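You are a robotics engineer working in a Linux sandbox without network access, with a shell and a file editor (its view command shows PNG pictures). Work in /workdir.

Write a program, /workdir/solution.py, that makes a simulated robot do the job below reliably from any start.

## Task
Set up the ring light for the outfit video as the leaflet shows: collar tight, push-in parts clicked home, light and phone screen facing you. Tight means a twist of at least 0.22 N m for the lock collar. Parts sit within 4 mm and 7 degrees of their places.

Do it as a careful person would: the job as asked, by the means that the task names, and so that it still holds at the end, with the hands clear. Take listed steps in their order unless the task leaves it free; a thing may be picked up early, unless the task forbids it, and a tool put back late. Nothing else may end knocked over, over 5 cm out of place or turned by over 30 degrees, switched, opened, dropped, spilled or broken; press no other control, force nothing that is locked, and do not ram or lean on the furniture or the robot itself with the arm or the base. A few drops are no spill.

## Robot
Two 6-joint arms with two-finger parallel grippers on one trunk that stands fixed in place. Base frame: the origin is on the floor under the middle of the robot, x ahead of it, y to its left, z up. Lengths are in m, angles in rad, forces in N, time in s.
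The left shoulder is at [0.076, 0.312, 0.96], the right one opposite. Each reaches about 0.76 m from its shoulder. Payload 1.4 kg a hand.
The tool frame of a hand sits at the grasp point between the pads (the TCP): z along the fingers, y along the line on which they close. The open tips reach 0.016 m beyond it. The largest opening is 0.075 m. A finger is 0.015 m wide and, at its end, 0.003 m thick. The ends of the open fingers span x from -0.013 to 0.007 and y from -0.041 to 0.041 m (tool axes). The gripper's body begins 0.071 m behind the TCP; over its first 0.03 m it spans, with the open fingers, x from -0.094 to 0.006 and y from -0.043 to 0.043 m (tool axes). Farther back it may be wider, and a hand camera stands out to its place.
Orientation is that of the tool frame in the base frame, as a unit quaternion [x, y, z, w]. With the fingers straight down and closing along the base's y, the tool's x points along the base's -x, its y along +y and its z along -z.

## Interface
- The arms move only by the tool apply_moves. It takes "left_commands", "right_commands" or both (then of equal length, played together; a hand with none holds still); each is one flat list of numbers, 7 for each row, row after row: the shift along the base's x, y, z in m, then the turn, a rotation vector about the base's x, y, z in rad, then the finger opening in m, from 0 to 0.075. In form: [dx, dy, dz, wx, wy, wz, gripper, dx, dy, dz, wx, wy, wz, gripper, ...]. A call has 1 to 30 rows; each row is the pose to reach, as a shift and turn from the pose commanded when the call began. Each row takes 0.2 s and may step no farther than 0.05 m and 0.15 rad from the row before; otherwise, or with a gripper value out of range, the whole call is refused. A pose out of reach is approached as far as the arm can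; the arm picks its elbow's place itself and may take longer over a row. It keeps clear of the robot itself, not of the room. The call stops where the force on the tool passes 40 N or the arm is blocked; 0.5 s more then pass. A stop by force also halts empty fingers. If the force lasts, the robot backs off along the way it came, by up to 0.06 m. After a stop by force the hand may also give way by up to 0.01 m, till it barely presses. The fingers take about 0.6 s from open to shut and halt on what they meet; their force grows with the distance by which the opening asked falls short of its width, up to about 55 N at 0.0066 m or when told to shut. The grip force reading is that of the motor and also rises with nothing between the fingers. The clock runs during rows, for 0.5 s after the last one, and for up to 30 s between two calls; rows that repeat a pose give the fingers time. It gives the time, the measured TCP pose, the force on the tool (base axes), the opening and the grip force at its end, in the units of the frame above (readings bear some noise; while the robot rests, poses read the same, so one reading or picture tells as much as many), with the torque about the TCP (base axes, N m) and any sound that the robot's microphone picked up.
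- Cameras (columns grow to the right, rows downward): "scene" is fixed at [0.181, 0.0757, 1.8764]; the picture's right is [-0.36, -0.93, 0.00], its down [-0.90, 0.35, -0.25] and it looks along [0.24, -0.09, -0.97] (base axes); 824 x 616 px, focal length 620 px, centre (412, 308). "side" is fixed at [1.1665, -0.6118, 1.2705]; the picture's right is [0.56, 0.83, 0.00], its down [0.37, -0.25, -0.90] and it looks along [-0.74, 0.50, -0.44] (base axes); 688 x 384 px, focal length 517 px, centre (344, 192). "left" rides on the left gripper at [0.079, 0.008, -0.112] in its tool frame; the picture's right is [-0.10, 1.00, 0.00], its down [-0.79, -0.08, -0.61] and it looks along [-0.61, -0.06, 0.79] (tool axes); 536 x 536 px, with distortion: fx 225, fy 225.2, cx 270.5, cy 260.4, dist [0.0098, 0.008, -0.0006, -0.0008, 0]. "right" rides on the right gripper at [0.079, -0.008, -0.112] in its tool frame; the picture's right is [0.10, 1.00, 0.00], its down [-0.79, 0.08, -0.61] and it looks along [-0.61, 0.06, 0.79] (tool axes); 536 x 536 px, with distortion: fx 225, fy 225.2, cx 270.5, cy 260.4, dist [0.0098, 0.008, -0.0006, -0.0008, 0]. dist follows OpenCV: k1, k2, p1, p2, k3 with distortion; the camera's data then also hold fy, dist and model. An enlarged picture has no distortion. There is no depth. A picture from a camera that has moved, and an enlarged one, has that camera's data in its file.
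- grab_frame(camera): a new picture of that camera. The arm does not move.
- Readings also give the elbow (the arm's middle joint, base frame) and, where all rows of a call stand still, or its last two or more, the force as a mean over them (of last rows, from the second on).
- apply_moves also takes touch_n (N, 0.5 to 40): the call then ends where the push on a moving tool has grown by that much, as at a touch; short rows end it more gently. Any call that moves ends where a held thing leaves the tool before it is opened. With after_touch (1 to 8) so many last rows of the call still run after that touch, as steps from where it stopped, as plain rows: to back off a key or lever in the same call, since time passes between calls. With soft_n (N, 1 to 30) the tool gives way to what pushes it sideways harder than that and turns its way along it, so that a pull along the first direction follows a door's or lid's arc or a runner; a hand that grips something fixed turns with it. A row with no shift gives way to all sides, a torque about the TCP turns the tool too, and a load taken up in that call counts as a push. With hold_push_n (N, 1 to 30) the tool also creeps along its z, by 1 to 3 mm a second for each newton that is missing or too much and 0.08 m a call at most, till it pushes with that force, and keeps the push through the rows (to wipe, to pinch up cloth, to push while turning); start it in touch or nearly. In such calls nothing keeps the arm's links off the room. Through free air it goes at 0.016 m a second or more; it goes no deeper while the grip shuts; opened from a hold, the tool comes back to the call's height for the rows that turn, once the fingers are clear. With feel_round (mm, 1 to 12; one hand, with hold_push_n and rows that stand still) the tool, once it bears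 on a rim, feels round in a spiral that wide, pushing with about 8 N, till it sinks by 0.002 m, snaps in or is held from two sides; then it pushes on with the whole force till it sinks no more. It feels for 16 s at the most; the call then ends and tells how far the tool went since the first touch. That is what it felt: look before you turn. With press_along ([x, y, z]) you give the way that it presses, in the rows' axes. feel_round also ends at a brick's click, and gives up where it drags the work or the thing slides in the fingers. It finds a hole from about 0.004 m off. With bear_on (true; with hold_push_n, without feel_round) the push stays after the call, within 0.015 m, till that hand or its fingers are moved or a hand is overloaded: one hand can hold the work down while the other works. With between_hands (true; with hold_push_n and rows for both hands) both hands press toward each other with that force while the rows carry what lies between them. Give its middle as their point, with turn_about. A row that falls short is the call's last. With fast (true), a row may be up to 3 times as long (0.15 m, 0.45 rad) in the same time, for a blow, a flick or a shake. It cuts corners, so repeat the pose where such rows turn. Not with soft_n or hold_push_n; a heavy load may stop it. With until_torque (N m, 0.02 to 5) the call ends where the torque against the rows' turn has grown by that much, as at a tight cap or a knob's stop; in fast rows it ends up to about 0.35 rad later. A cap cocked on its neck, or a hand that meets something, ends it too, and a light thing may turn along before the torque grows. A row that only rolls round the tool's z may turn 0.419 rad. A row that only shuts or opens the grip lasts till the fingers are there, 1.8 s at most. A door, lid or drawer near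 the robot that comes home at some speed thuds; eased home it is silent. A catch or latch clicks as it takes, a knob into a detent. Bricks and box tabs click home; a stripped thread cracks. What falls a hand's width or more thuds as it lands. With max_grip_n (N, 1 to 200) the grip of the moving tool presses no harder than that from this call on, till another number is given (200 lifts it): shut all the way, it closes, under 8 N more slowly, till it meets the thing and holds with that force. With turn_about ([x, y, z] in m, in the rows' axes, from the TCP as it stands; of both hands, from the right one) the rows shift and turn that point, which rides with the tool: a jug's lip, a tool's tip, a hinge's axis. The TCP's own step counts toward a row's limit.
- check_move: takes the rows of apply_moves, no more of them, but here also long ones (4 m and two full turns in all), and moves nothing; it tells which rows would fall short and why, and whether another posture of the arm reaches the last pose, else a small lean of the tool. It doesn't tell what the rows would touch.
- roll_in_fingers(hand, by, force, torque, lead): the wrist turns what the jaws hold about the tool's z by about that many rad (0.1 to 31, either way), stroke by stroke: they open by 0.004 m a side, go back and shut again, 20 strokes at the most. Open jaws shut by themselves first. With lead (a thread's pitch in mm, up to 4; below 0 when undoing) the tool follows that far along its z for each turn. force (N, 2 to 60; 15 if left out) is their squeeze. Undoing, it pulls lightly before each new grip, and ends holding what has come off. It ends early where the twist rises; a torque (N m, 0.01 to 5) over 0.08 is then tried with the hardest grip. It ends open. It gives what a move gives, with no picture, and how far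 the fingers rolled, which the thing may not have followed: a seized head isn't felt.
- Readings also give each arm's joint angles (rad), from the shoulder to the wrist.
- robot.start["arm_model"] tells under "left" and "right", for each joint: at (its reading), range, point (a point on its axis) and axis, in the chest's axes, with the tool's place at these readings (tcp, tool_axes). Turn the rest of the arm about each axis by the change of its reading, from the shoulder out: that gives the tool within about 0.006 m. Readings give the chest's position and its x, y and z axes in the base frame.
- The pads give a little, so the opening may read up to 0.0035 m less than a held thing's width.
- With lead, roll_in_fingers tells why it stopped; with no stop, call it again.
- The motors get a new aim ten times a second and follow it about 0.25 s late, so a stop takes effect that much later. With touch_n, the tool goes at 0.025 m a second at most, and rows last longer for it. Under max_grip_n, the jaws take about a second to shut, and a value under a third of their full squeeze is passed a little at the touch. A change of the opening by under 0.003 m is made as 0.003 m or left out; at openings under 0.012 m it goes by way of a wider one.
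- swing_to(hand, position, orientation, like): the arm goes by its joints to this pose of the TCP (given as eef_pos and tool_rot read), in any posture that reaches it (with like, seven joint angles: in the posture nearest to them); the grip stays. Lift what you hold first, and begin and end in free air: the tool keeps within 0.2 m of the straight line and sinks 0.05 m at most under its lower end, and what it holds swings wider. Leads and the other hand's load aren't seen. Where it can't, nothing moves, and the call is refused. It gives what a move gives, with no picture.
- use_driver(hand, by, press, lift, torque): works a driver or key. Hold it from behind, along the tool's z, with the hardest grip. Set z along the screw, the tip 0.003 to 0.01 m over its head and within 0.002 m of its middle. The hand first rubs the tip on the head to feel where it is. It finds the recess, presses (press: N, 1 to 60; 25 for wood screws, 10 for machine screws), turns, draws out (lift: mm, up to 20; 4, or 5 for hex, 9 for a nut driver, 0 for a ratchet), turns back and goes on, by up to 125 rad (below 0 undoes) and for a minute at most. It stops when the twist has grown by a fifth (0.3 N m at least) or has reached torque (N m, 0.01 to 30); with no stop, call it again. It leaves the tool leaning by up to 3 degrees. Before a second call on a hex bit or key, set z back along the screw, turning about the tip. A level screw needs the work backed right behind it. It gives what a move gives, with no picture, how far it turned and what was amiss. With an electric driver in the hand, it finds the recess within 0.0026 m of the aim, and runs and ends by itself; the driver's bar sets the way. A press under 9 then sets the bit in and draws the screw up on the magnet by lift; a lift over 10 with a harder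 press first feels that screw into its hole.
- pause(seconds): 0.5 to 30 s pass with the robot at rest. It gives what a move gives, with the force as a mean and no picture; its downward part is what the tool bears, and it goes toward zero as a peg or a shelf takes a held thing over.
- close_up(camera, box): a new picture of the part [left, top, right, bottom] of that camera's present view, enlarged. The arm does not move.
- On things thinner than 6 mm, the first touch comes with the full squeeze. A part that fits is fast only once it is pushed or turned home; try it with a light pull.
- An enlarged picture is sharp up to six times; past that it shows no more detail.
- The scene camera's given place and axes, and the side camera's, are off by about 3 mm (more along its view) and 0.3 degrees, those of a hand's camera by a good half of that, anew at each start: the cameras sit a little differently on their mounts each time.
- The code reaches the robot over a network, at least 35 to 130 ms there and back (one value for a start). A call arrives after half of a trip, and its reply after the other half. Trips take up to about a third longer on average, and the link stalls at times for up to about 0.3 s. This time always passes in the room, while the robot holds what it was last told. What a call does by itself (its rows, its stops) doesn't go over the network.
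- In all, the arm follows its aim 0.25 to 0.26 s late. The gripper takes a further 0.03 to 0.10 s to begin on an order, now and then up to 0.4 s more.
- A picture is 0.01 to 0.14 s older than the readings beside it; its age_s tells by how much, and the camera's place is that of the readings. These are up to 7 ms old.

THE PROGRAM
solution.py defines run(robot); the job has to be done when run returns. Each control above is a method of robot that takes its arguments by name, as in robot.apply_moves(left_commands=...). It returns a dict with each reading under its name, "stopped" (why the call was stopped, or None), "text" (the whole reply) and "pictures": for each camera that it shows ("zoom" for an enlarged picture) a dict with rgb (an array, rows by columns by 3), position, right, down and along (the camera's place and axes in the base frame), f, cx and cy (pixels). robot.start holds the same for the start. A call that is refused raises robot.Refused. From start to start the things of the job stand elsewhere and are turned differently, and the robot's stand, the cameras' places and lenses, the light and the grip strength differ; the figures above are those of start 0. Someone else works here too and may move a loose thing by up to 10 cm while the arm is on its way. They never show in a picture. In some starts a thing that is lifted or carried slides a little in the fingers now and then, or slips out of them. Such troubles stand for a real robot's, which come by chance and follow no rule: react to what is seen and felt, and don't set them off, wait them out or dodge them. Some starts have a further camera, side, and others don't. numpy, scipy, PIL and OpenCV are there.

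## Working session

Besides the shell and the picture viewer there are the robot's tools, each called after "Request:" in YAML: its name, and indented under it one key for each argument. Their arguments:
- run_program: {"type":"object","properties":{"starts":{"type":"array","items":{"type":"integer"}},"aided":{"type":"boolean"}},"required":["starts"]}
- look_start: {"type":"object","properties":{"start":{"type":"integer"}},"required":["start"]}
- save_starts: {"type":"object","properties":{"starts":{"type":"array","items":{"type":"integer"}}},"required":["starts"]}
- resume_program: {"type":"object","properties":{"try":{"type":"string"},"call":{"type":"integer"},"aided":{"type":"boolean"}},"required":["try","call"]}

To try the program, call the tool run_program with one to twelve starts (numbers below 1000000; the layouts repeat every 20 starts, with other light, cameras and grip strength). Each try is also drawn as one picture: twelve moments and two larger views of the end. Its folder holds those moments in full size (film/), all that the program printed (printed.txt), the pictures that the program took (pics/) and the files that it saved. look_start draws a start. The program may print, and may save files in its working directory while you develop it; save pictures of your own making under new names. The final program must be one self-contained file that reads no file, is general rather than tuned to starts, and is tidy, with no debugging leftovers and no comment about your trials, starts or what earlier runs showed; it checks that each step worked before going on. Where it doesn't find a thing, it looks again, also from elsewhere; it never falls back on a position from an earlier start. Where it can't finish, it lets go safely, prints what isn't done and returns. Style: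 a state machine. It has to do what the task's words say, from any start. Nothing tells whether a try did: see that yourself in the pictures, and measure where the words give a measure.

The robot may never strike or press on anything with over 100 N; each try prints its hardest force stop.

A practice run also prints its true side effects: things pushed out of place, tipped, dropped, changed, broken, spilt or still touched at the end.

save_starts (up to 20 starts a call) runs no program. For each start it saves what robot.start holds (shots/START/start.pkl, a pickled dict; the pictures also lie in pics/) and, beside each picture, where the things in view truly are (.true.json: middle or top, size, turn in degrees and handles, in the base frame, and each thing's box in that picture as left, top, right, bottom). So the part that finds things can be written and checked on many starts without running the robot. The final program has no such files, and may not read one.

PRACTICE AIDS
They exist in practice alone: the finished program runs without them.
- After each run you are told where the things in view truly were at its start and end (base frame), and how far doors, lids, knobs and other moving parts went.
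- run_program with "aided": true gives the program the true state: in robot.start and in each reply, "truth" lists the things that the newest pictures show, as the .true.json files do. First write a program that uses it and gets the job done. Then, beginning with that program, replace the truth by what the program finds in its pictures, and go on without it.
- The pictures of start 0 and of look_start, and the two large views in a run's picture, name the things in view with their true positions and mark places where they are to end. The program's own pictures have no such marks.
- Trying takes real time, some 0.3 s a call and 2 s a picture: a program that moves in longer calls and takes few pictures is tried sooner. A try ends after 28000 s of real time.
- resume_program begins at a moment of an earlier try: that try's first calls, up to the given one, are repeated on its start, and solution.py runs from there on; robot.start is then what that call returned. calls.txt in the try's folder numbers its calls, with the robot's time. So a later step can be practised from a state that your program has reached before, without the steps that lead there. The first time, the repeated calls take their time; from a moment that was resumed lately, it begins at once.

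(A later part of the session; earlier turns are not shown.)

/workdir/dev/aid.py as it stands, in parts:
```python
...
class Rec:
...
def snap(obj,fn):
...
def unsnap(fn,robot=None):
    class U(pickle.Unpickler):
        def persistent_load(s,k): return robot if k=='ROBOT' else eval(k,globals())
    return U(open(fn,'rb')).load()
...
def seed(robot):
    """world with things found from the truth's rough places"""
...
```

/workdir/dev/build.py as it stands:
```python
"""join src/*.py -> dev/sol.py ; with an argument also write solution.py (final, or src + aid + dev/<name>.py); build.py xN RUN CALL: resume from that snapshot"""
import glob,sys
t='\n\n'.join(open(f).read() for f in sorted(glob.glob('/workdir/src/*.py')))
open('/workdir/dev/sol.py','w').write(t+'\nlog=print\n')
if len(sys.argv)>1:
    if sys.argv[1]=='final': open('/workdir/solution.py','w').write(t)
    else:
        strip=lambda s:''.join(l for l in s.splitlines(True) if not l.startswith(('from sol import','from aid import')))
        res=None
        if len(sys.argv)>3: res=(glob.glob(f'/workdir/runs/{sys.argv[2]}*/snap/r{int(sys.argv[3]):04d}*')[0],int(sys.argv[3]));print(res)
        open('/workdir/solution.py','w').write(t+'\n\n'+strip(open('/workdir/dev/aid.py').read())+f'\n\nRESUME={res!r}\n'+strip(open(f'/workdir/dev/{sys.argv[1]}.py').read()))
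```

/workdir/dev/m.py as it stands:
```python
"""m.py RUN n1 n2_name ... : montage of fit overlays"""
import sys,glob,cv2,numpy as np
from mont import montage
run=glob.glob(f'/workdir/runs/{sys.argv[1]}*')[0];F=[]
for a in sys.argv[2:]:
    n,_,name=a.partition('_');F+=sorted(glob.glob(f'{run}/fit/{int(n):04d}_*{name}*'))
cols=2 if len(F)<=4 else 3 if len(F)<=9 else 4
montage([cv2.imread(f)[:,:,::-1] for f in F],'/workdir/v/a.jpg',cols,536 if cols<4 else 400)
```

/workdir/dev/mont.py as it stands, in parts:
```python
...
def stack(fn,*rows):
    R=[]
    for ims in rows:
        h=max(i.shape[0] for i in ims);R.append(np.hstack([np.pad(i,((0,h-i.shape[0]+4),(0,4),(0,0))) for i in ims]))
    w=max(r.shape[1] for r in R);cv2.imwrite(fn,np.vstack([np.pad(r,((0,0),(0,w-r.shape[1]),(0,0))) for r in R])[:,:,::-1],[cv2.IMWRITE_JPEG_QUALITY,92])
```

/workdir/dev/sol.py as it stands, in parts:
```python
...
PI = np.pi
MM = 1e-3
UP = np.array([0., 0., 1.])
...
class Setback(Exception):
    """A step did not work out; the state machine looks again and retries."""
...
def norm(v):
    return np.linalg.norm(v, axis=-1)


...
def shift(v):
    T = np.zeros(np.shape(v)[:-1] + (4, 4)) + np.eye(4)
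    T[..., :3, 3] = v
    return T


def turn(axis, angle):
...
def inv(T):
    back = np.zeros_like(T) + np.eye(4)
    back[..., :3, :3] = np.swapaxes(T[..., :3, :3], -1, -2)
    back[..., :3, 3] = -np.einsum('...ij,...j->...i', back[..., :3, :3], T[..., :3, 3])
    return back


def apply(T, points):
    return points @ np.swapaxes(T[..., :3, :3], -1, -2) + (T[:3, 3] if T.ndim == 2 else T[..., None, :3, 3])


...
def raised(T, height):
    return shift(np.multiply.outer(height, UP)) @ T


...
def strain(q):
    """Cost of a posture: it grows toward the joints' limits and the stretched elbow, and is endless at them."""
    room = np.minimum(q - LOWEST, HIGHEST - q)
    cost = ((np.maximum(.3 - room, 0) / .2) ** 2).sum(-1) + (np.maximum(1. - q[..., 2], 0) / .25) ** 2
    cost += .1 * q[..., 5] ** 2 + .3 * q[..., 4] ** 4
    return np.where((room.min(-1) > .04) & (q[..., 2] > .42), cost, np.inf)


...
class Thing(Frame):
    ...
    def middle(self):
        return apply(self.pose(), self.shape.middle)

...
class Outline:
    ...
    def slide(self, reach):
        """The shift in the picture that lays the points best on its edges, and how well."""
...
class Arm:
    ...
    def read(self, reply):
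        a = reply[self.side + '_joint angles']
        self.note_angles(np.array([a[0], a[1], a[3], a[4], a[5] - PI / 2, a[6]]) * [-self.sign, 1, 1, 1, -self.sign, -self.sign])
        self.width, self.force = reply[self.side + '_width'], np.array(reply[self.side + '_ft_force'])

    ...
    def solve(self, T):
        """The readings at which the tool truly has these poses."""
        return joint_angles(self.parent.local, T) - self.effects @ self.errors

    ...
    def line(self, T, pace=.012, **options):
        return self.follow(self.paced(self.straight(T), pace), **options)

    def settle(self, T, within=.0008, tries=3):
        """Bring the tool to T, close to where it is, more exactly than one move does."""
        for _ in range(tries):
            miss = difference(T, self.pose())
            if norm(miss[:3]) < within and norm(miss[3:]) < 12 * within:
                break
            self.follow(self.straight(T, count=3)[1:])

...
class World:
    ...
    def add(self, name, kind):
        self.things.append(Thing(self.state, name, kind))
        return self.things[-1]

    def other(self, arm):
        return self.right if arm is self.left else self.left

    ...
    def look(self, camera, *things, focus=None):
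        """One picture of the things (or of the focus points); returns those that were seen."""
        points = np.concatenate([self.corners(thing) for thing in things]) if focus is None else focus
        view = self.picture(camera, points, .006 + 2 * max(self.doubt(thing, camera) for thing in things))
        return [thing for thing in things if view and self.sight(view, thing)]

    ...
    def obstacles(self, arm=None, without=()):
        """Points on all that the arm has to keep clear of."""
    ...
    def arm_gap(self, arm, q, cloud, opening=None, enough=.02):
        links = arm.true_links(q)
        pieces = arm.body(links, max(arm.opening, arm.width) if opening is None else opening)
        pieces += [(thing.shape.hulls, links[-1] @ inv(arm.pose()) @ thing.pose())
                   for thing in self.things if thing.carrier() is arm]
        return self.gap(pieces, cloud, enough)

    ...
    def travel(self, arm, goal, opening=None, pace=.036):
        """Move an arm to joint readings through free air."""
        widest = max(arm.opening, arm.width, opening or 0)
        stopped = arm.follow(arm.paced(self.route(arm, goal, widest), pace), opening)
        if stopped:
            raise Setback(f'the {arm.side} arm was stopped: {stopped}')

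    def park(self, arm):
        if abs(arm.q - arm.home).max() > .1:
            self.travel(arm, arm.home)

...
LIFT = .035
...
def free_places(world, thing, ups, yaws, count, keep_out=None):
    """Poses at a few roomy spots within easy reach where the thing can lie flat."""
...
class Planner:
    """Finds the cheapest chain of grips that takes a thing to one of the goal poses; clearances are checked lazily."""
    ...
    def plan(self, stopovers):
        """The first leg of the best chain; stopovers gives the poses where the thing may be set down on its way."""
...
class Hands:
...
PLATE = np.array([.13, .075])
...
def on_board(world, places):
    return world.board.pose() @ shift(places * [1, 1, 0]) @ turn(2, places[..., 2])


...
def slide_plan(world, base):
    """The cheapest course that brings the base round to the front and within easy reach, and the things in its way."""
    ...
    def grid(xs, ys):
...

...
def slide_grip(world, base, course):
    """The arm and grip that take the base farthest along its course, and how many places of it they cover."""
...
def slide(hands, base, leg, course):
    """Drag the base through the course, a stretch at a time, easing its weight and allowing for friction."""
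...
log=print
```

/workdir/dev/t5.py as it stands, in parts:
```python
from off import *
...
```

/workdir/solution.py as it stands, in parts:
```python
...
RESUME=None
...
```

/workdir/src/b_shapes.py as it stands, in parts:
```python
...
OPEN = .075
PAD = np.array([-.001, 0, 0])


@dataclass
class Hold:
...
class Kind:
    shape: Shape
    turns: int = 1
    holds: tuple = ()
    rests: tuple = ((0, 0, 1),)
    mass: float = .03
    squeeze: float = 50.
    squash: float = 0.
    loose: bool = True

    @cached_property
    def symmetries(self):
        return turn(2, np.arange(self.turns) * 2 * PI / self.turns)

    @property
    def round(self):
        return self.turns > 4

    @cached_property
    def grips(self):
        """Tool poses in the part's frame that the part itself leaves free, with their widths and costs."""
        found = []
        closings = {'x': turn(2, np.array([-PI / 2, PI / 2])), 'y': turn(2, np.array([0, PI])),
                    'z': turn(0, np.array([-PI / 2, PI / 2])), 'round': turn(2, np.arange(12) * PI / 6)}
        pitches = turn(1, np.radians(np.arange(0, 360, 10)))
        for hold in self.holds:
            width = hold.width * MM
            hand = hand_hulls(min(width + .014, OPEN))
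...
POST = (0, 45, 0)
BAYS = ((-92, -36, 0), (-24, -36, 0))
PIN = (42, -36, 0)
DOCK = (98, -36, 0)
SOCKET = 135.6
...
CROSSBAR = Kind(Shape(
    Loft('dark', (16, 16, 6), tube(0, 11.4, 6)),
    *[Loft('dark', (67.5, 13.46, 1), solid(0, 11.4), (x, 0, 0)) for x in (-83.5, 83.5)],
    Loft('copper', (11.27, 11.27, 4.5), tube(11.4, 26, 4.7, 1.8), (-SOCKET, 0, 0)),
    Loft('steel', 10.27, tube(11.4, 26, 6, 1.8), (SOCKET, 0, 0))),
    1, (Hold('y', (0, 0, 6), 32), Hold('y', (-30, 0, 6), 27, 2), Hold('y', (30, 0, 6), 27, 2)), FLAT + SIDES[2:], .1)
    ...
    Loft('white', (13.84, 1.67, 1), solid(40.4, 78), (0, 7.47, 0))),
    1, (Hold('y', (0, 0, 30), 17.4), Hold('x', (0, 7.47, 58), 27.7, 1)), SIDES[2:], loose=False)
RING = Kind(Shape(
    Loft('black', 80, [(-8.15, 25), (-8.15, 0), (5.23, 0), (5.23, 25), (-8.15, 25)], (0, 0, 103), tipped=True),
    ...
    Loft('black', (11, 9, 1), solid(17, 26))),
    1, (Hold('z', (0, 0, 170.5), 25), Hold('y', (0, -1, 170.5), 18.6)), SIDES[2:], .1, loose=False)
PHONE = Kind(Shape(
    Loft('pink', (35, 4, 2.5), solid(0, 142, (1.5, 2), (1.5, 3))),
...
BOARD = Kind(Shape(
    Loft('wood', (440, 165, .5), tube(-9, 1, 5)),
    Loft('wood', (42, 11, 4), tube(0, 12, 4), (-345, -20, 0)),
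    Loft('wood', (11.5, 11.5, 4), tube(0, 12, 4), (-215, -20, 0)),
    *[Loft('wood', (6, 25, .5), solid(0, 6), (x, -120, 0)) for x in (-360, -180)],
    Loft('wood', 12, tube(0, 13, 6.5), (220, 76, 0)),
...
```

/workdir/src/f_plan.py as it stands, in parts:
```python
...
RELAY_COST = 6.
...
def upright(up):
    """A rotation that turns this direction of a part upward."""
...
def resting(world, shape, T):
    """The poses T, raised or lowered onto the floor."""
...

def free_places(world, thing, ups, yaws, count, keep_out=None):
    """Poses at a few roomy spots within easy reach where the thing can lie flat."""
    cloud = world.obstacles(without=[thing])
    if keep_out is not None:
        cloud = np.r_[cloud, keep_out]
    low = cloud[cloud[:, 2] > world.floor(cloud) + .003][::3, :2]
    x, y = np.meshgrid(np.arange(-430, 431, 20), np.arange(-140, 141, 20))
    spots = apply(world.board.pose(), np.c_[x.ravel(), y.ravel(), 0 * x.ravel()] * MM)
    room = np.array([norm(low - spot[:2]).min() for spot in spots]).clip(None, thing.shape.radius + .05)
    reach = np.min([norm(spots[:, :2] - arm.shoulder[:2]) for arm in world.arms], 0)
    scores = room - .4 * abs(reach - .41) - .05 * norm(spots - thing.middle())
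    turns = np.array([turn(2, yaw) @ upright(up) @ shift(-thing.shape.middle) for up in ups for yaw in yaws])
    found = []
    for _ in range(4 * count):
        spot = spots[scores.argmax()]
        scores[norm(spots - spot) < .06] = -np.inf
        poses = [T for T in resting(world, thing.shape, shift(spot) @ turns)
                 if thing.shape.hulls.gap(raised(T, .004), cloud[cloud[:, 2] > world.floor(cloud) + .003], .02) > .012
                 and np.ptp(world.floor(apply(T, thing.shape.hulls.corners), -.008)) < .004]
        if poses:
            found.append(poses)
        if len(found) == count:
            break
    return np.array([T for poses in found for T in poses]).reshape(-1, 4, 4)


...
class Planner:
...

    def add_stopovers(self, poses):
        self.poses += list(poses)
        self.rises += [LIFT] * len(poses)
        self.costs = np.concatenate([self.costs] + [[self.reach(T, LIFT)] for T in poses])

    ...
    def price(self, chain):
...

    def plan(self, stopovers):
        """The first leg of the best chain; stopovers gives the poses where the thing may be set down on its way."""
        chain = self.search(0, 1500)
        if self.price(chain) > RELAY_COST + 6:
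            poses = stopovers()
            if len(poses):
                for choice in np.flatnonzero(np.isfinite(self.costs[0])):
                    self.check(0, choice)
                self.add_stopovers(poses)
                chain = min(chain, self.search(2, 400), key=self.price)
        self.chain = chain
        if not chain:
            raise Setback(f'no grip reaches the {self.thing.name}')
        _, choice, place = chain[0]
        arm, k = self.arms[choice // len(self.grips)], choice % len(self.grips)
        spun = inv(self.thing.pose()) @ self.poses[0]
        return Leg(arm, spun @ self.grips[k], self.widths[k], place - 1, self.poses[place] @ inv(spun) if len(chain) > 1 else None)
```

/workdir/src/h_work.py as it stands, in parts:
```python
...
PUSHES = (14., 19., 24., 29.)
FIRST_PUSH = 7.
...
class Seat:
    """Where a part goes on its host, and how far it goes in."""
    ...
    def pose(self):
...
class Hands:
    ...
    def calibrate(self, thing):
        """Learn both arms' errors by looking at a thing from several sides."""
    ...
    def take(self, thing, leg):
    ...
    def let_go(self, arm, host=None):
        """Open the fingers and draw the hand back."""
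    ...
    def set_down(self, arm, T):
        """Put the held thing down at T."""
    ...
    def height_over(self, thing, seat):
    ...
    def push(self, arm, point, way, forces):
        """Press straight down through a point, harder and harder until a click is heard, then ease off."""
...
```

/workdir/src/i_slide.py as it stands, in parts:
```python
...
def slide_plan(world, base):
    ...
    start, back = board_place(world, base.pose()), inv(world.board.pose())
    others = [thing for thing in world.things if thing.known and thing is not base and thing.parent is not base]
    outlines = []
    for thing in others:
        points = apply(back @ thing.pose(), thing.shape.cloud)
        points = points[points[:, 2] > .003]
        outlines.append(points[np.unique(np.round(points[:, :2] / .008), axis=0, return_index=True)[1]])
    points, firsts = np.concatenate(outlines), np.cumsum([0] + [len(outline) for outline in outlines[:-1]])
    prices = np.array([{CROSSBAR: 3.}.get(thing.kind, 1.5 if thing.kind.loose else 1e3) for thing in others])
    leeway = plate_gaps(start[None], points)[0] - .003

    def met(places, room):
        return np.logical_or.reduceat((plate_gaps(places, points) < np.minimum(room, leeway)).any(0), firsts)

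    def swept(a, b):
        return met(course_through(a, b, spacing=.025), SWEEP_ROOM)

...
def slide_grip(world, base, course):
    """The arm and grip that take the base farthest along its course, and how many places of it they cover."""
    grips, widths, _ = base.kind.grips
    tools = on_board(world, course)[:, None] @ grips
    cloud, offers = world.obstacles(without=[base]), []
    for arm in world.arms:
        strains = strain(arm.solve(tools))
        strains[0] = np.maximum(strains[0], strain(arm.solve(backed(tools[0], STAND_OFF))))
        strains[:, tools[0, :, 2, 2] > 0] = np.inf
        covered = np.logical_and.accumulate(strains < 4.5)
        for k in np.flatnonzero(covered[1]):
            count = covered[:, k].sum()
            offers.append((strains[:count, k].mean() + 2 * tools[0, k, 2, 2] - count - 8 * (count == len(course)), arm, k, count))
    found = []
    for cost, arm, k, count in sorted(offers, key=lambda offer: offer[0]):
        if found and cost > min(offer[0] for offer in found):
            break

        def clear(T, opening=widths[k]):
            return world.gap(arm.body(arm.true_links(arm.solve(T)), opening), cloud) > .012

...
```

```bash
cd /workdir; cat >> src/h_work.py <<'E'

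    def press(self, thing, way):
        """Push a part home with the shut fingertips on its top. Returns whether it clicked."""
        world = self.world
        yaws, tilts = (grid.ravel() for grid in np.meshgrid(np.radians(np.arange(0, 360, 15)), np.radians(np.arange(-20, 61, 10))))
        stances = turn(2, yaws) @ turn(1, PI - tilts) @ shift(-FINGERTIP)
        offers = []
        for arm, top in itertools.product(world.arms, thing.kind.tops):
            tools = shift(apply(thing.pose(), np.array(top) * MM)) @ stances
            costs = strain(arm.solve(tools)) + .3 * strain(arm.solve(raised(tools, LIFT))) + 3 * tilts ** 2
            offers += [(costs[k], arm, top, k) for k in np.flatnonzero(np.isfinite(costs))]
        clouds = {arm: world.obstacles() for arm in world.arms}
        for _, arm, top, k in sorted(offers, key=lambda offer: offer[0]):
            def tool(height):
                return raised(shift(apply(thing.pose(), np.array(top) * MM)) @ stances[k], height)

            if all(world.arm_gap(arm, arm.solve(tool(height)), clouds[arm], 0.) > .006 for height in (.014, LIFT)):
                break
        else:
            raise Setback(f'no fingertip reaches the {thing.name}')
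        world.park(world.other(arm))
        world.travel(arm, arm.solve(tool(LIFT)), 0.)
        for height in (.02, .008):
            if not world.look(arm.camera, thing.parent, thing):
                raise Setback(f'the {thing.name} is not where it was')
            arm.line(tool(height), .006)
        arm.settle(tool(.008))
        arm.line(tool(-.002), .003, free=False)
        clicked = self.push(arm, tool(0)[:3, 3] + tool(0)[:3, :3] @ FINGERTIP, way, (FIRST_PUSH, *PUSHES))
        arm.line(raised(arm.pose(), LIFT + way), .01)
        return clicked
E
cat > src/k_job.py <<'E'
# ---------------------------------------------------------------------------------------------------------------------
# The job, as a state machine: each state does its piece of work and returns the next state

QUARTERS = np.arange(8) * PI / 4
MOST_SETBACKS = 7


class Assembly:
    def __init__(self, world, parts):
        self.world, self.hands, self.parts = world, Hands(world), parts
        self.base = base = parts['base']
        self.steps = [
            ('battery', Seat(base, (*BAYS[0][:2], 16), .009)),
            ('second battery', Seat(base, (*BAYS[1][:2], 16), .009)),
            ('remote', Seat(base, (*DOCK[:2], 16), .0146)),
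            ('knob', Seat(base, (*PIN[:2], 16), .011)),
            ('crossbar', Seat(base, (*POST[:2], 73.2), .0558, False)),
            ('collar', Seat(base, (*POST[:2], 107), .022, False)),
            ('cradle', Seat(parts['crossbar'], (-SOCKET, 0, 11.4), .0146)),
            ('microphone', Seat(parts['crossbar'], (SOCKET, 0, 12), .014)),
            ('windshield', Seat(parts['microphone'], (0, 0, 48), .03)),
            ('ring', Seat(base, (*POST[:2], 110), .019)),
            ('phone', Seat(parts['cradle'], (0, 0, 17.6), .0228))]
        self.done, self.base_placed, self.leg, self.clicked = 0, False, None, False

    @property
    def part(self):
        return self.parts[self.steps[self.done][0]]

    @property
    def seat(self):
        return self.steps[self.done][1]

    def choose(self):
        if not self.base_placed:
            return self.place_base
        return self.fetch if self.done < len(self.steps) else None

    def place_base(self):
        world, base = self.world, self.base
        course, in_the_way = slide_plan(world, base)
        if in_the_way:
            x, y = np.meshgrid(np.linspace(-1, 1, 24), np.linspace(-1, 1, 16))
            plate = np.c_[np.c_[x.ravel(), y.ravel()] * (PLATE + .016), np.full(x.size, .012)]
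            self.set_aside(in_the_way[0], apply(on_board(world, course[::-2]), plate).reshape(-1, 3))
        elif norm(course[0, :2] - course[-1, :2]) > .02 or abs(course[0, 2]) > .06:
            leg, count = slide_grip(world, base, course)
            slide(self.hands, base, leg, course[:count])
        else:
            self.base_placed = True
        return self.choose

    def set_aside(self, thing, keep_out):
        world = self.world
        lying = max(thing.kind.rests, key=lambda up: thing.pose()[2, :3] @ up)
        places = free_places(world, thing, [lying], QUARTERS, 8, keep_out)
        if not len(places):
            raise Setback(f'there is no room for the {thing.name}')
        leg = Planner(world, thing, places, LIFT, .02 * np.arange(len(places))).plan(lambda: [])
        self.hands.take(thing, leg)
        self.hands.set_down(leg.arm, places[leg.goal])

    def fetch(self):
        world, part, seat = self.world, self.part, self.seat
        planner = Planner(world, part, seat.pose() @ part.kind.symmetries, seat.depth + .03)
        self.leg = planner.plan(lambda: free_places(world, part, part.kind.rests, QUARTERS, 5))
        self.hands.take(part, self.leg)
        return self.insert if self.leg.stopover is None else self.relay

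    def relay(self):
        self.hands.set_down(self.leg.arm, self.leg.stopover)
        return self.choose

    def insert(self):
        part, seat, arm = self.part, self.seat, self.leg.arm
        self.clicked = self.hands.insert(arm, seat, part.kind.symmetries[self.leg.goal])
        self.hands.let_go(arm, seat.host)
        return self.inspect

    def inspect(self):
        part, seat = self.part, self.seat
        self.world.look(self.leg.arm.camera, seat.host, part)
        log('SEATED', part.name, self.clicked, (inv(seat.host.pose()) @ part.pose())[:3, 3] * 1e3, 'tilt', part.pose()[:3, 2])
        if seat.clicks and not self.clicked:
            self.clicked = self.hands.press(part, max(self.hands.height_over(part, seat), 0))
            log('PRESSED', self.clicked)
        self.done += 1
        return self.choose
E
python - <<'E'
def sub(fn,a,b):
    t=open(fn).read(); assert a in t,(fn,a); open(fn,'w').write(t.replace(a,b,1))
f='/workdir/src/b_shapes.py'
sub(f,"    loose: bool = True\n","    loose: bool = True\n    press_spots: tuple = ()\n")
sub(f,"    @property\n    def round(self):","    @property\n    def tops(self):\n        return self.press_spots or ((0, 0, self.shape.high[2] / MM),)\n\n    @property\n    def round(self):")
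sub(f,"SIDES[2:], loose=False)\nRING","SIDES[2:], loose=False, press_spots=((0, -1, 40.4),))\nRING")
sub(f,"SIDES[2:], .1, loose=False)\nPHONE","SIDES[2:], .1, loose=False, press_spots=((0, 0, 183),))\nPHONE")
sub(f,"PAD = np.array([-.001, 0, 0])\n","PAD = np.array([-.001, 0, 0])\nFINGERTIP = np.array([-.001, 0, .015])\n")
E
cat > dev/x4.py <<'E'
STOP=int(open('/workdir/dev/stop.txt').read())
def run(robot):
    if RESUME:
        A,name=unsnap(RESUME[0],Rec(robot,RESUME[1]));A.steps=Assembly(A.world,A.parts).steps
    else:
        w,T=seed(robot);Hands(w).calibrate(T['base']);A=Assembly(w,T);name='choose'
    state=getattr(A,name);w=A.world
    while state and A.done<STOP:
        if state.__name__!='choose': snap((A,state.__name__),'r%04d_%s'%(w.robot.n,state.__name__));log('STATE',state.__name__,A.done,'t',w.robot.moved.get('clock'))
        try: state=state()
        except Setback as e: log('SETBACK',e);print('SETBACK',e);return
    snap((A,'choose'),'r%04d_end'%w.robot.n)
E
echo 5 > dev/stop.txt; cd dev; python build.py x4; cat > l.sh <<'E'
#!/bin/bash
# l.sh RUN [from [to]] : log lines ; without from: only the headlines
f=$(ls -d /workdir/runs/$1* | head -1)/log.txt
if [ -z "$2" ]; then grep -v -E '^#[0-9]+   (move|left|right|scene) ' $f | cut -c1-170; grep BAD $f | cut -c1-120; else awk -v a=$2 -v b=${3:-99999} '{n=substr($1,2)+0; if(n>=a&&n<=b)print}' $f | sed -E 's/ +/ /g' | cut -c1-175; fi
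E
chmod +x l.sh
```

```text
(no output)
```

Request:
run_program:
  starts: [0,1]
  aided: true

```text
start 0: the program ran to its end; ended at 53 s after 33 calls; force stops 0; side effects: none; picture: runs/011_start0/film.png
truly, at the start (base frame, m): light stand base middle [0.545, 0.0, 0.793], turned -90.0 degrees; shutter remote middle [0.517, -0.205, 0.755], turned 151.0 degrees; crossbar middle [0.411, 0.218, 0.749], turned -97.0 degrees; phone middle [0.485, 0.345, 0.8], turned -90.0 degrees; battery pack middle [0.351, -0.205, 0.742], turned -176.0 degrees; battery pack middle [0.424, -0.313, 0.742], turned 6.0 degrees; dimmer knob middle [0.473, -0.453, 0.729], turned 111.0 degrees; lock collar middle [0.576, -0.414, 0.737], turned 168.0 degrees; ring light middle [0.605, 0.3, 0.82], turned -90.0 degrees; phone cradle middle [0.486, 0.215, 0.768], turned -90.0 degrees; microphone middle [0.654, -0.147, 0.74], turned -107.0 degrees; microphone windshield middle [0.587, -0.35, 0.747], turned -20.0 degrees; floral shorts middle [0.459, 0.569, 0.754], its own corners (two of the hem, then the upper outer ends) [[0.449, 0.523, 0.721], [0.578, 0.532, 0.721], [0.578, 0.636, 0.725], [0.429, 0.662, 0.722]], the middle of its top edge [0.535, 0.589, 0.721], 18% lying open
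truly, at the end (base frame, m): light stand base middle [0.545, 0.0, 0.793], turned -90.0 degrees; shutter remote middle [0.517, -0.205, 0.755], turned 151.0 degrees; crossbar middle [0.411, 0.218, 0.749], turned -97.0 degrees; phone middle [0.485, 0.345, 0.8], turned -90.0 degrees; battery pack middle [0.351, -0.205, 0.742], turned -176.0 degrees; battery pack middle [0.424, -0.313, 0.742], turned 6.0 degrees; dimmer knob middle [0.473, -0.453, 0.729], turned 111.0 degrees; lock collar middle [0.576, -0.414, 0.737], turned 168.0 degrees; ring light middle [0.605, 0.3, 0.82], turned -90.0 degrees; phone cradle middle [0.486, 0.215, 0.768], turned -90.0 degrees; microphone middle [0.654, -0.147, 0.74], turned -107.0 degrees; microphone windshield middle [0.587, -0.35, 0.747], turned -20.0 degrees; floral shorts middle [0.459, 0.569, 0.754], its own corners (two of the hem, then the upper outer ends) [[0.449, 0.523, 0.721], [0.578, 0.532, 0.721], [0.578, 0.636, 0.725], [0.429, 0.662, 0.722]], the middle of its top edge [0.535, 0.589, 0.721], 18% lying open
SETBACK there is no room for the crossbar

start 1: the program ran to its end; ended at 78 s after 51 calls; force stops 0; side effects: none; picture: runs/011_start1/film.png
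truly, at the start (base frame, m): light stand base middle [0.469, -0.177, 0.793], turned 172.0 degrees; shutter remote middle [0.732, -0.355, 0.727], turned 121.0 degrees; crossbar middle [0.317, 0.194, 0.737], turned 91.0 degrees; phone middle [0.479, 0.232, 0.8], turned -89.0 degrees; battery pack middle [0.351, -0.491, 0.742], turned -118.0 degrees; battery pack middle [0.361, -0.422, 0.742], turned -5.0 degrees; dimmer knob middle [0.515, -0.319, 0.738], turned -176.0 degrees; lock collar middle [0.554, -0.497, 0.737], turned -78.0 degrees; ring light middle [0.6, 0.189, 0.82], turned -89.0 degrees; phone cradle middle [0.481, 0.102, 0.768], turned -89.0 degrees; microphone middle [0.501, -0.54, 0.74], turned 142.0 degrees; microphone windshield middle [0.373, -0.34, 0.747], turned 131.0 degrees; beige felt board middle [0.503, -0.113, 0.731], turned -89.0 degrees
truly, at the end (base frame, m): light stand base middle [0.47, -0.123, 0.793], turned -147.0 degrees; shutter remote middle [0.732, -0.355, 0.727], turned 121.0 degrees; crossbar middle [0.316, 0.194, 0.737], turned 91.0 degrees; phone middle [0.479, 0.233, 0.8], turned -89.0 degrees; battery pack middle [0.35, -0.489, 0.742], turned -118.0 degrees; battery pack middle [0.361, -0.421, 0.742], turned -5.0 degrees; dimmer knob middle [0.514, -0.317, 0.738], turned -176.0 degrees; lock collar middle [0.553, -0.496, 0.737], turned -78.0 degrees; ring light middle [0.599, 0.19, 0.82], turned -89.0 degrees; phone cradle middle [0.481, 0.103, 0.768], turned -89.0 degrees; microphone middle [0.501, -0.539, 0.74], turned 145.0 degrees; microphone windshield middle [0.373, -0.339, 0.747], turned 131.0 degrees; beige felt board middle [0.503, -0.111, 0.731], turned -89.0 degrees; leaflet middle [0.81, -0.016, 0.853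], turned -87.0 degrees; floral shorts middle [0.459, 0.469, 0.754], its own corners (two of the hem, then the upper outer ends) [[0.449, 0.423, 0.721], [0.578, 0.432, 0.721], [0.578, 0.536, 0.725], [0.429, 0.562, 0.722]], the middle of its top edge [0.535, 0.489, 0.721], 18% lying open
SETBACK the base is not where it was slid to
```

```bash
cd /workdir/dev; ./l.sh 011_start1 35; python m.py 011_start1 44 46 51
```

```text
#35 move right 16 travel grip at [ 450. -219. 844.] short [ 1.2 -1.5 2. ] 0.7deg F [0. 0. 2.] w46.9
#36 move right 3 line grip at [ 451. -220. 845.] short [0.6 0.6 3.4] 0.6deg F [ 2. 0. -2.] w46.9
#37 right base ok q0.67 s0 n562 moved [-0.9 -0.6 0.7] 0.2deg err [1.1 0. 1. ] cpu0.4
#38 move right 4 line grip at [ 458. -220. 819.] short [-0.9 0.8 -3.2] 0.3deg F [-2. -1. 1.] w46.9
#39 right base ok q0.67 s0 n555 moved [-0.7 -0.2 -1.2] 0.1deg err [1. 0. 0.7] cpu0.4
#40 move right 6 line grip at [ 460. -222. 794.] short [ 0.3 1.2 -0.1] 0.4deg F [-2. 0. 1.] w46.9
#41 move right 2 settle grip at [ 461. -221. 794.] short [ 0. -1.6 0. ] 0.3deg F [-6. -2. 1.] w46.9
#43 move right 8 slide place_base at [ 467. -180. 797.] short [-13. 6.4 -3.5] 2.4deg F [-1. -1. -6.] w28.6 push [0. 0. 6.]
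#44 right base ok q0.68 s0 n487 moved [ 2.4 0.1 -0.6] 3.4deg err [-0.6 2.4 0.9] cpu0.5
#44 SLIDE miss [ -7.85 -12.55 19.08] tilt [ 0.01 -0.01 1. ] z 0.7304039667736762
#45 move right 7 slide place_base at [ 487. -160. 801.] short [-16.6 -1.1 -7. ] 3.8deg F [ 4. -0. -4.] w31.3 push [0. 0. 6.]
#46 right base ok q0.68 s5 n440 moved [ 5.7 3.7 -3.1] 11.2deg err [-0.8 2.1 2.2] cpu0.5
#46 SLIDE miss [ 8.68 -14.84 210.67] tilt [ 0. -0.01 1. ] z 0.730674617846352
#47 SAYS ['stopped in row 7 (right hand): the held thing left the tool; the commanded pose is now the measured one']
#47 move right 7 slide place_base at [ 493. -134. 805.] short [-13.7 -8. -11.1] 5.4deg F [-0. 0. -1.] w0.0 push [0. 0. 6.]
#48 move right 3 slide place_base at [ 495. -135. 798.] short [-1.1 -2.2 -3.8] 0.8deg F [-3. -0. 2.] w0.0
#50 move right 8 line let_go at [ 484. -141. 849.] short [ 1.2 -0. 4.3] 0.7deg F [ 0. 1. -2.] w18.0
#51 right base BAD q0.10 s4 n538 moved [ 8.9 -4.4 0. ] 7.0deg err [-15.3 10.1 0.5] cpu0.4
#51 SETBACK the base is not where it was slid to
```

View /workdir/v/a.jpg

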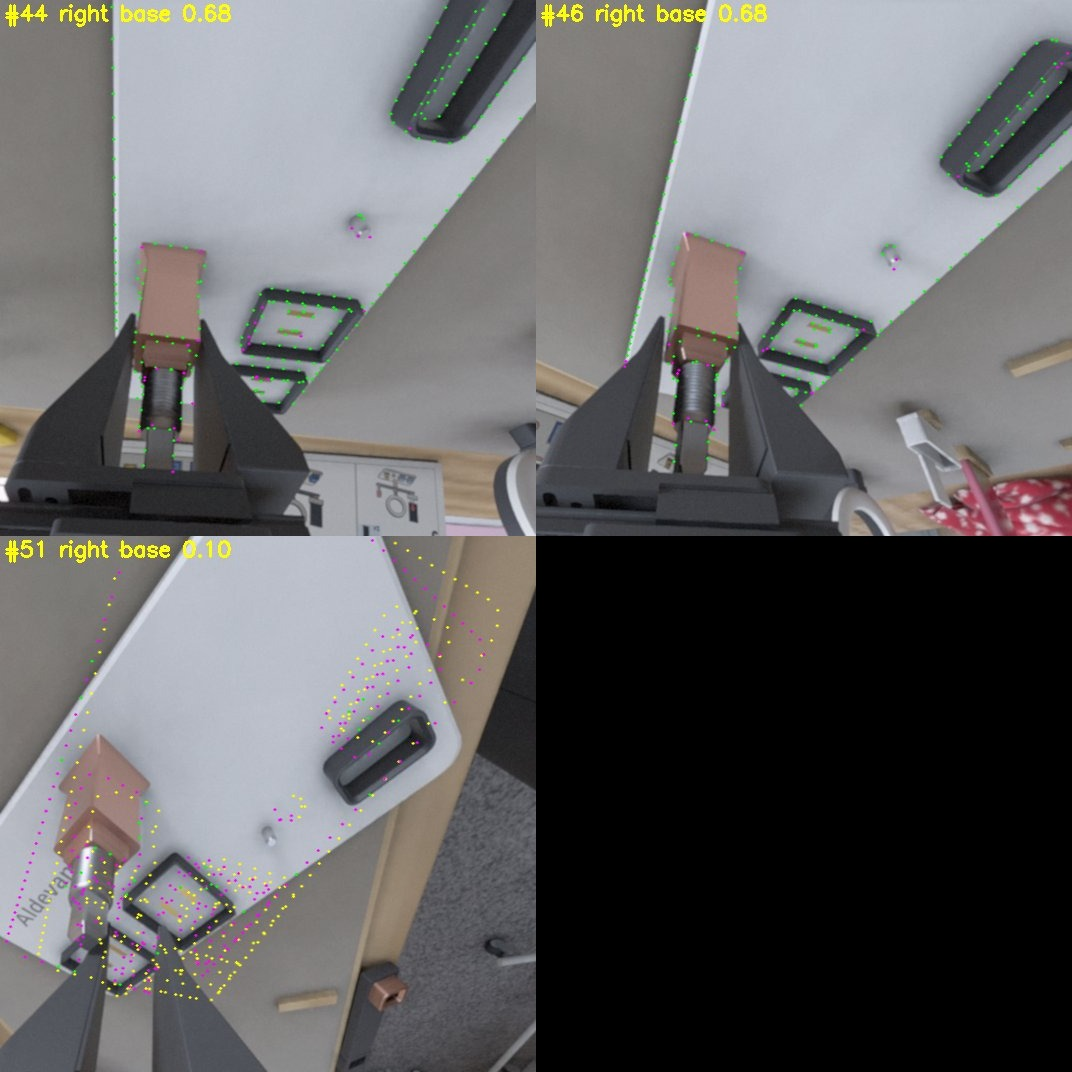

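```bash
cd /workdir; cat > dev/ed.py <<'E'
def sub(fn,a,b):
    fn='/workdir/src/'+fn if '/' not in fn else fn
    t=open(fn).read(); assert t.count(a)>=1,(fn,a); open(fn,'w').write(t.replace(a,b,1))
def span(fn,a,b,new):
    """replace from a up to (not including) b ; b=None: to the end"""
    fn='/workdir/src/'+fn if '/' not in fn else fn
    t=open(fn).read();i=t.index(a);j=t.index(b,i+1) if b else len(t);open(fn,'w').write(t[:i]+new+t[j:])
E
cd dev; python - <<'E'
from ed import *
span('f_plan.py','def free_places','@dataclass','''def free_places(world, thing, ups, yaws, count, keep_out=np.zeros((0, 3))):
    """For each way of lying, a few roomy poses on the board within easy reach, with their costs."""
    board, half, cell = world.board.pose(), BOARD.shape.high[:2], .004
    points = apply(inv(board), np.r_[world.obstacles(without=[thing]), keep_out])
    points = points[(points[:, 2] > .003) & (points[:, 2] < .15) & (abs(points[:, :2]) < half + .04).all(1), :2]

    def cells(xy):
        return tuple(np.moveaxis(((xy + half + .04) / cell).astype(int), -1, 0))

    free = np.ones(np.add(cells(half + .04), 1), 'u1')
    free[cells(points)] = 0
    room = cv2.distanceTransform(free, cv2.DIST_L2, 5) * cell
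    spots = np.stack(np.meshgrid(np.arange(-.43, .43, .01), np.arange(-.15, .151, .01), 0), -1).reshape(-1, 3)
    placed = apply(board, spots)
    reach = np.min([norm(placed[:, :2] - arm.shoulder[:2]) for arm in world.arms], 0)
    remoteness = 15 * (abs(reach - .4) - .03).clip(0) + norm(placed - thing.middle())
    poses, costs = [], []
    for up, yaw in itertools.product(ups, yaws):
        T = turn(2, yaw) @ upright(up) @ shift(-thing.shape.middle)
        outline = np.unique((apply(T, thing.shape.cloud)[:, :2] / .008).round(), axis=0) * .008
        inside = np.flatnonzero(((spots[:, :2] + outline.min(0) > .012 - half) & (spots[:, :2] + outline.max(0) < half - .012)).all(1))
        gaps = room[cells(spots[inside, None, :2] + outline)].min(1)
        prices = np.where(gaps > .011, remoteness[inside] + .05 / gaps.clip(.001, .05) - 1, np.inf)
        for _ in range(count):
            if np.isfinite(prices).any():
                spot = spots[inside[prices.argmin()]]
                poses.append(resting(world, thing.shape, board @ shift(spot) @ T))
                costs.append(prices.min())
                prices[norm(spots[inside] - spot) < .07] = np.inf
    return np.reshape(poses, (-1, 4, 4)), np.array(costs)


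''')
sub('f_plan.py','''    def add_stopovers(self, poses):
        self.poses += list(poses)
        self.rises += [LIFT] * len(poses)
        self.costs = np.concatenate([self.costs] + [[self.reach(T, LIFT)] for T in poses])''','''    def add_stopovers(self, poses, costs):
        self.poses += list(poses)
        self.rises += [LIFT] * len(poses)
        self.costs = np.concatenate([self.costs] + [[self.reach(T, LIFT) + cost / 2] for T, cost in zip(poses, costs)])''')
sub('f_plan.py','def plan(self, stopovers):','def plan(self, stopovers=None):')
sub('f_plan.py','''        if self.price(chain) > RELAY_COST + 6:
            poses = stopovers()''','''        if stopovers and self.price(chain) > RELAY_COST + 6:
            poses, costs = stopovers()''')
sub('f_plan.py','self.add_stopovers(poses)','self.add_stopovers(poses, costs)')
sub('k_job.py','places = free_places(world, thing, [lying], QUARTERS, 8, keep_out)','places, costs = free_places(world, thing, [lying], QUARTERS, 4, keep_out)')
sub('k_job.py','LIFT, .02 * np.arange(len(places))).plan(lambda: [])','LIFT, costs).plan()')
sub('k_job.py','QUARTERS, 5))','QUARTERS, 3))')
sub('i_slide.py','''    grips, widths, _ = base.kind.grips
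    tools''','''    grips, widths, costs = base.kind.grips
    spanning = (costs == 0) & (-.78 < grips[:, 2, 2]) & (grips[:, 2, 2] < -.3)
    grips, widths = grips[spanning] @ shift(.006 * UP), widths[spanning]
    tools''')
sub('i_slide.py','''        strains[:, tools[0, :, 2, 2] > 0] = np.inf
''','')
sub('i_slide.py',' + 2 * tools[0, k, 2, 2] - count',' - count')
sub('i_slide.py','{CROSSBAR: 3.}','{CROSSBAR: 4.}')
sub('b_shapes.py','squeeze: float = 50.','squeeze: float = 200.')
E
python build.py x4;  OMP_NUM_THREADS=1 python t5.py | cut -c1-200
```

```text
0 [ 0. 40.  0.] -> [130. -70.   0.] n16 cost [0.08] move ['remote', 'battery'] cpu0.1 | right 16 tilt50 cpu0.3 12
1 [ 63.76 -37.14 -98.49] -> [ 25. -70.   0.] n26 cost [0.01] move [] cpu0.0 | right 26 tilt40 cpu0.1 12
2 [-13.23  50.46 176.09] -> [ 40. -85.   0.] n45 cost [0.65] move ['crossbar'] cpu0.1 | right 33 tilt50 | right 13 tilt40 cpu0.1 12
3 [  58.78  -36.05 -100.48] -> [ 40. -70.   0.] n23 cost [0.] move ['crossbar'] cpu0.0 | right 23 tilt40 cpu0.1 12
4 [ 0. 40.  0.] -> [ 70. -55.   0.] n11 cost [0.] move ['crossbar'] cpu0.0 | right 11 tilt40 cpu0.0 12
5 [ 0. 40.  0.] -> [ 10. -85.   0.] n12 cost [1.96] move ['remote', 'crossbar', 'battery', 'microphone'] cpu0.0 | right 12 tilt60 cpu0.0 12
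6 [ 0. 40.  0.] -> [ 10. -85.   0.] n12 cost [0.07] move ['knob'] cpu0.0 | right 12 tilt50 cpu0.0 12
7 [ -4.   -31.   114.41] -> [115. -85.   0.] n34 cost [1.17] move ['battery', 'knob'] cpu0.0 | left 34 tilt60 cpu0.1 12
8 [ 0.04 38.03  0.  ] -> [130. -70.   0.] n16 cost [0.01] move ['battery'] cpu0.0 | right 16 tilt50 cpu0.0 12
9 [-68.    63.    90.53] -> [100. -70.   0.] n36 cost [0.] move ['battery', 'collar'] cpu0.0 | left 36 tilt40 cpu0.1 12
10 [ 0. 40.  0.] -> [ 25. -85.   0.] n12 cost [0.38] move ['crossbar', 'knob'] cpu0.0 | right 12 tilt40 cpu0.0 12
11 [62.    1.   71.63] -> [ 40. -85.   0.] n22 cost [1.03] move [] cpu0.0 | right 22 tilt40 cpu0.0 12
12 [ 30.89 -29.56  87.55] -> [ 55. -85.   0.] n23 cost [0.] move ['second battery', 'knob'] cpu0.0 | right 23 tilt40 cpu0.1 12
13 [64.47 35.65 96.5 ] -> [ 55. -85.   0.] n30 cost [0.] move ['collar'] cpu0.0 | left 30 tilt40 cpu0.1 12
14 [68.47  2.44 83.57] -> [ 85. -85.   0.] n25 cost [1.37] move [] cpu0.0 | right 25 tilt40 cpu0.0 12
15 [ 0.13 41.99 -0.  ] -> [55.  5.  0.] n7 cost [1.1] move [] cpu0.0 | right 7 tilt40 cpu0.0 12
16 [-46.53  45.62 -83.57] -> [ 40. -85.   0.] n30 cost [0.] move ['battery'] cpu0.0 | right 30 tilt40 cpu0.1 12
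17 [ -7.   -63.   -87.55] -> [ 55. -85.   0.] n26 cost [1.77] move ['second battery'] cpu0.0 | left 26 tilt60 cpu0.1 12
18 [ 0.08 38.99 -0.  ] -> [ 25. -70.   0.] n11 cost [0.] move ['crossbar', 'microphone', 'windshield'] cpu0.0 | right 11 tilt40 cpu0.0 12
19 [-12.   18.   96.5] -> [130. -70.   0.] n33 cost [0.08] move ['windshield'] cpu0.0 | right 33 tilt50 cpu0.1 12
```

Request:
run_program:
  starts: [0,1]
  aided: true

```text
start 0: the program ran to its end; ended at 435 s after 302 calls; force stops 0; side effects: none; picture: runs/012_start0/film.png
truly, at the start (base frame, m): light stand base middle [0.545, 0.0, 0.793], turned -90.0 degrees; shutter remote middle [0.517, -0.205, 0.755], turned 151.0 degrees; crossbar middle [0.411, 0.218, 0.749], turned -97.0 degrees; phone middle [0.485, 0.345, 0.8], turned -90.0 degrees; battery pack middle [0.351, -0.205, 0.742], turned -176.0 degrees; battery pack middle [0.424, -0.313, 0.742], turned 6.0 degrees; dimmer knob middle [0.473, -0.453, 0.729], turned 111.0 degrees; lock collar middle [0.576, -0.414, 0.737], turned 168.0 degrees; ring light middle [0.605, 0.3, 0.82], turned -90.0 degrees; phone cradle middle [0.486, 0.215, 0.768], turned -90.0 degrees; microphone middle [0.654, -0.147, 0.74], turned -107.0 degrees; microphone windshield middle [0.587, -0.35, 0.747], turned -20.0 degrees; floral shorts middle [0.459, 0.569, 0.754], its own corners (two of the hem, then the upper outer ends) [[0.449, 0.523, 0.721], [0.578, 0.532, 0.721], [0.578, 0.636, 0.725], [0.429, 0.662, 0.722]], the middle of its top edge [0.535, 0.589, 0.721], 18% lying open
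truly, at the end (base frame, m): light stand base middle [0.424, -0.148, 0.793], turned -91.0 degrees; shutter remote middle [0.386, -0.244, 0.771], turned -92.0 degrees; crossbar middle [0.408, 0.214, 0.748], turned -97.0 degrees; phone middle [0.481, 0.339, 0.8], turned -90.0 degrees; battery pack middle [0.39, -0.055, 0.759], turned -92.0 degrees; battery pack middle [0.389, -0.123, 0.759], turned 89.0 degrees; dimmer knob middle [0.472, -0.459, 0.729], turned 112.0 degrees; lock collar middle [0.571, -0.42, 0.737], turned 167.0 degrees; ring light middle [0.601, 0.293, 0.82], turned -90.0 degrees; phone cradle middle [0.481, 0.208, 0.768], turned -90.0 degrees; microphone middle [0.652, -0.155, 0.74], turned -17.0 degrees; microphone windshield middle [0.584, -0.356, 0.747], turned -7.0 degrees; beige felt board middle [0.499, -0.007, 0.731], turned -90.0 degrees; floral shorts middle [0.459, 0.569, 0.754], its own corners (two of the hem, then the upper outer ends) [[0.449, 0.523, 0.721], [0.578, 0.532, 0.721], [0.578, 0.636, 0.725], [0.429, 0.662, 0.722]], the middle of its top edge [0.535, 0.589, 0.721], 18% lying open
SETBACK no grip reaches the knob

start 1: the program ran to its end; ended at 186 s after 134 calls; force stops 1, the hardest at 40 N; side effects: rl battery0 is still touched; picture: runs/012_start1/film.png
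truly, at the start (base frame, m): light stand base middle [0.469, -0.177, 0.793], turned 172.0 degrees; shutter remote middle [0.732, -0.355, 0.727], turned 121.0 degrees; crossbar middle [0.317, 0.194, 0.737], turned 91.0 degrees; phone middle [0.479, 0.232, 0.8], turned -89.0 degrees; battery pack middle [0.351, -0.491, 0.742], turned -118.0 degrees; battery pack middle [0.361, -0.422, 0.742], turned -5.0 degrees; dimmer knob middle [0.515, -0.319, 0.738], turned -176.0 degrees; lock collar middle [0.554, -0.497, 0.737], turned -78.0 degrees; ring light middle [0.6, 0.189, 0.82], turned -89.0 degrees; phone cradle middle [0.481, 0.102, 0.768], turned -89.0 degrees; microphone middle [0.501, -0.54, 0.74], turned 142.0 degrees; microphone windshield middle [0.373, -0.34, 0.747], turned 131.0 degrees; beige felt board middle [0.503, -0.113, 0.731], turned -89.0 degrees
truly, at the end (base frame, m): light stand base middle [0.43, -0.139, 0.793], turned -92.0 degrees; shutter remote middle [0.732, -0.355, 0.727], turned 121.0 degrees; crossbar middle [0.316, 0.194, 0.737], turned 91.0 degrees; phone middle [0.479, 0.233, 0.8], turned -89.0 degrees; battery pack middle [0.401, -0.042, 0.783], turned -91.0 degrees; battery pack middle [0.362, -0.422, 0.742], turned -5.0 degrees; dimmer knob middle [0.516, -0.318, 0.738], turned -176.0 degrees; lock collar middle [0.555, -0.496, 0.737], turned -78.0 degrees; ring light middle [0.6, 0.19, 0.82], turned -89.0 degrees; phone cradle middle [0.481, 0.103, 0.768], turned -89.0 degrees; microphone middle [0.503, -0.539, 0.74], turned 145.0 degrees; microphone windshield middle [0.375, -0.339, 0.747], turned 131.0 degrees; beige felt board middle [0.504, -0.111, 0.731], turned -89.0 degrees; leaflet middle [0.81, -0.016, 0.853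], turned -87.0 degrees; floral shorts middle [0.459, 0.469, 0.754], its own corners (two of the hem, then the upper outer ends) [[0.449, 0.423, 0.721], [0.578, 0.432, 0.721], [0.578, 0.536, 0.725], [0.429, 0.562, 0.722]], the middle of its top edge [0.535, 0.489, 0.721], 18% lying open
SETBACK the battery does not go in
```

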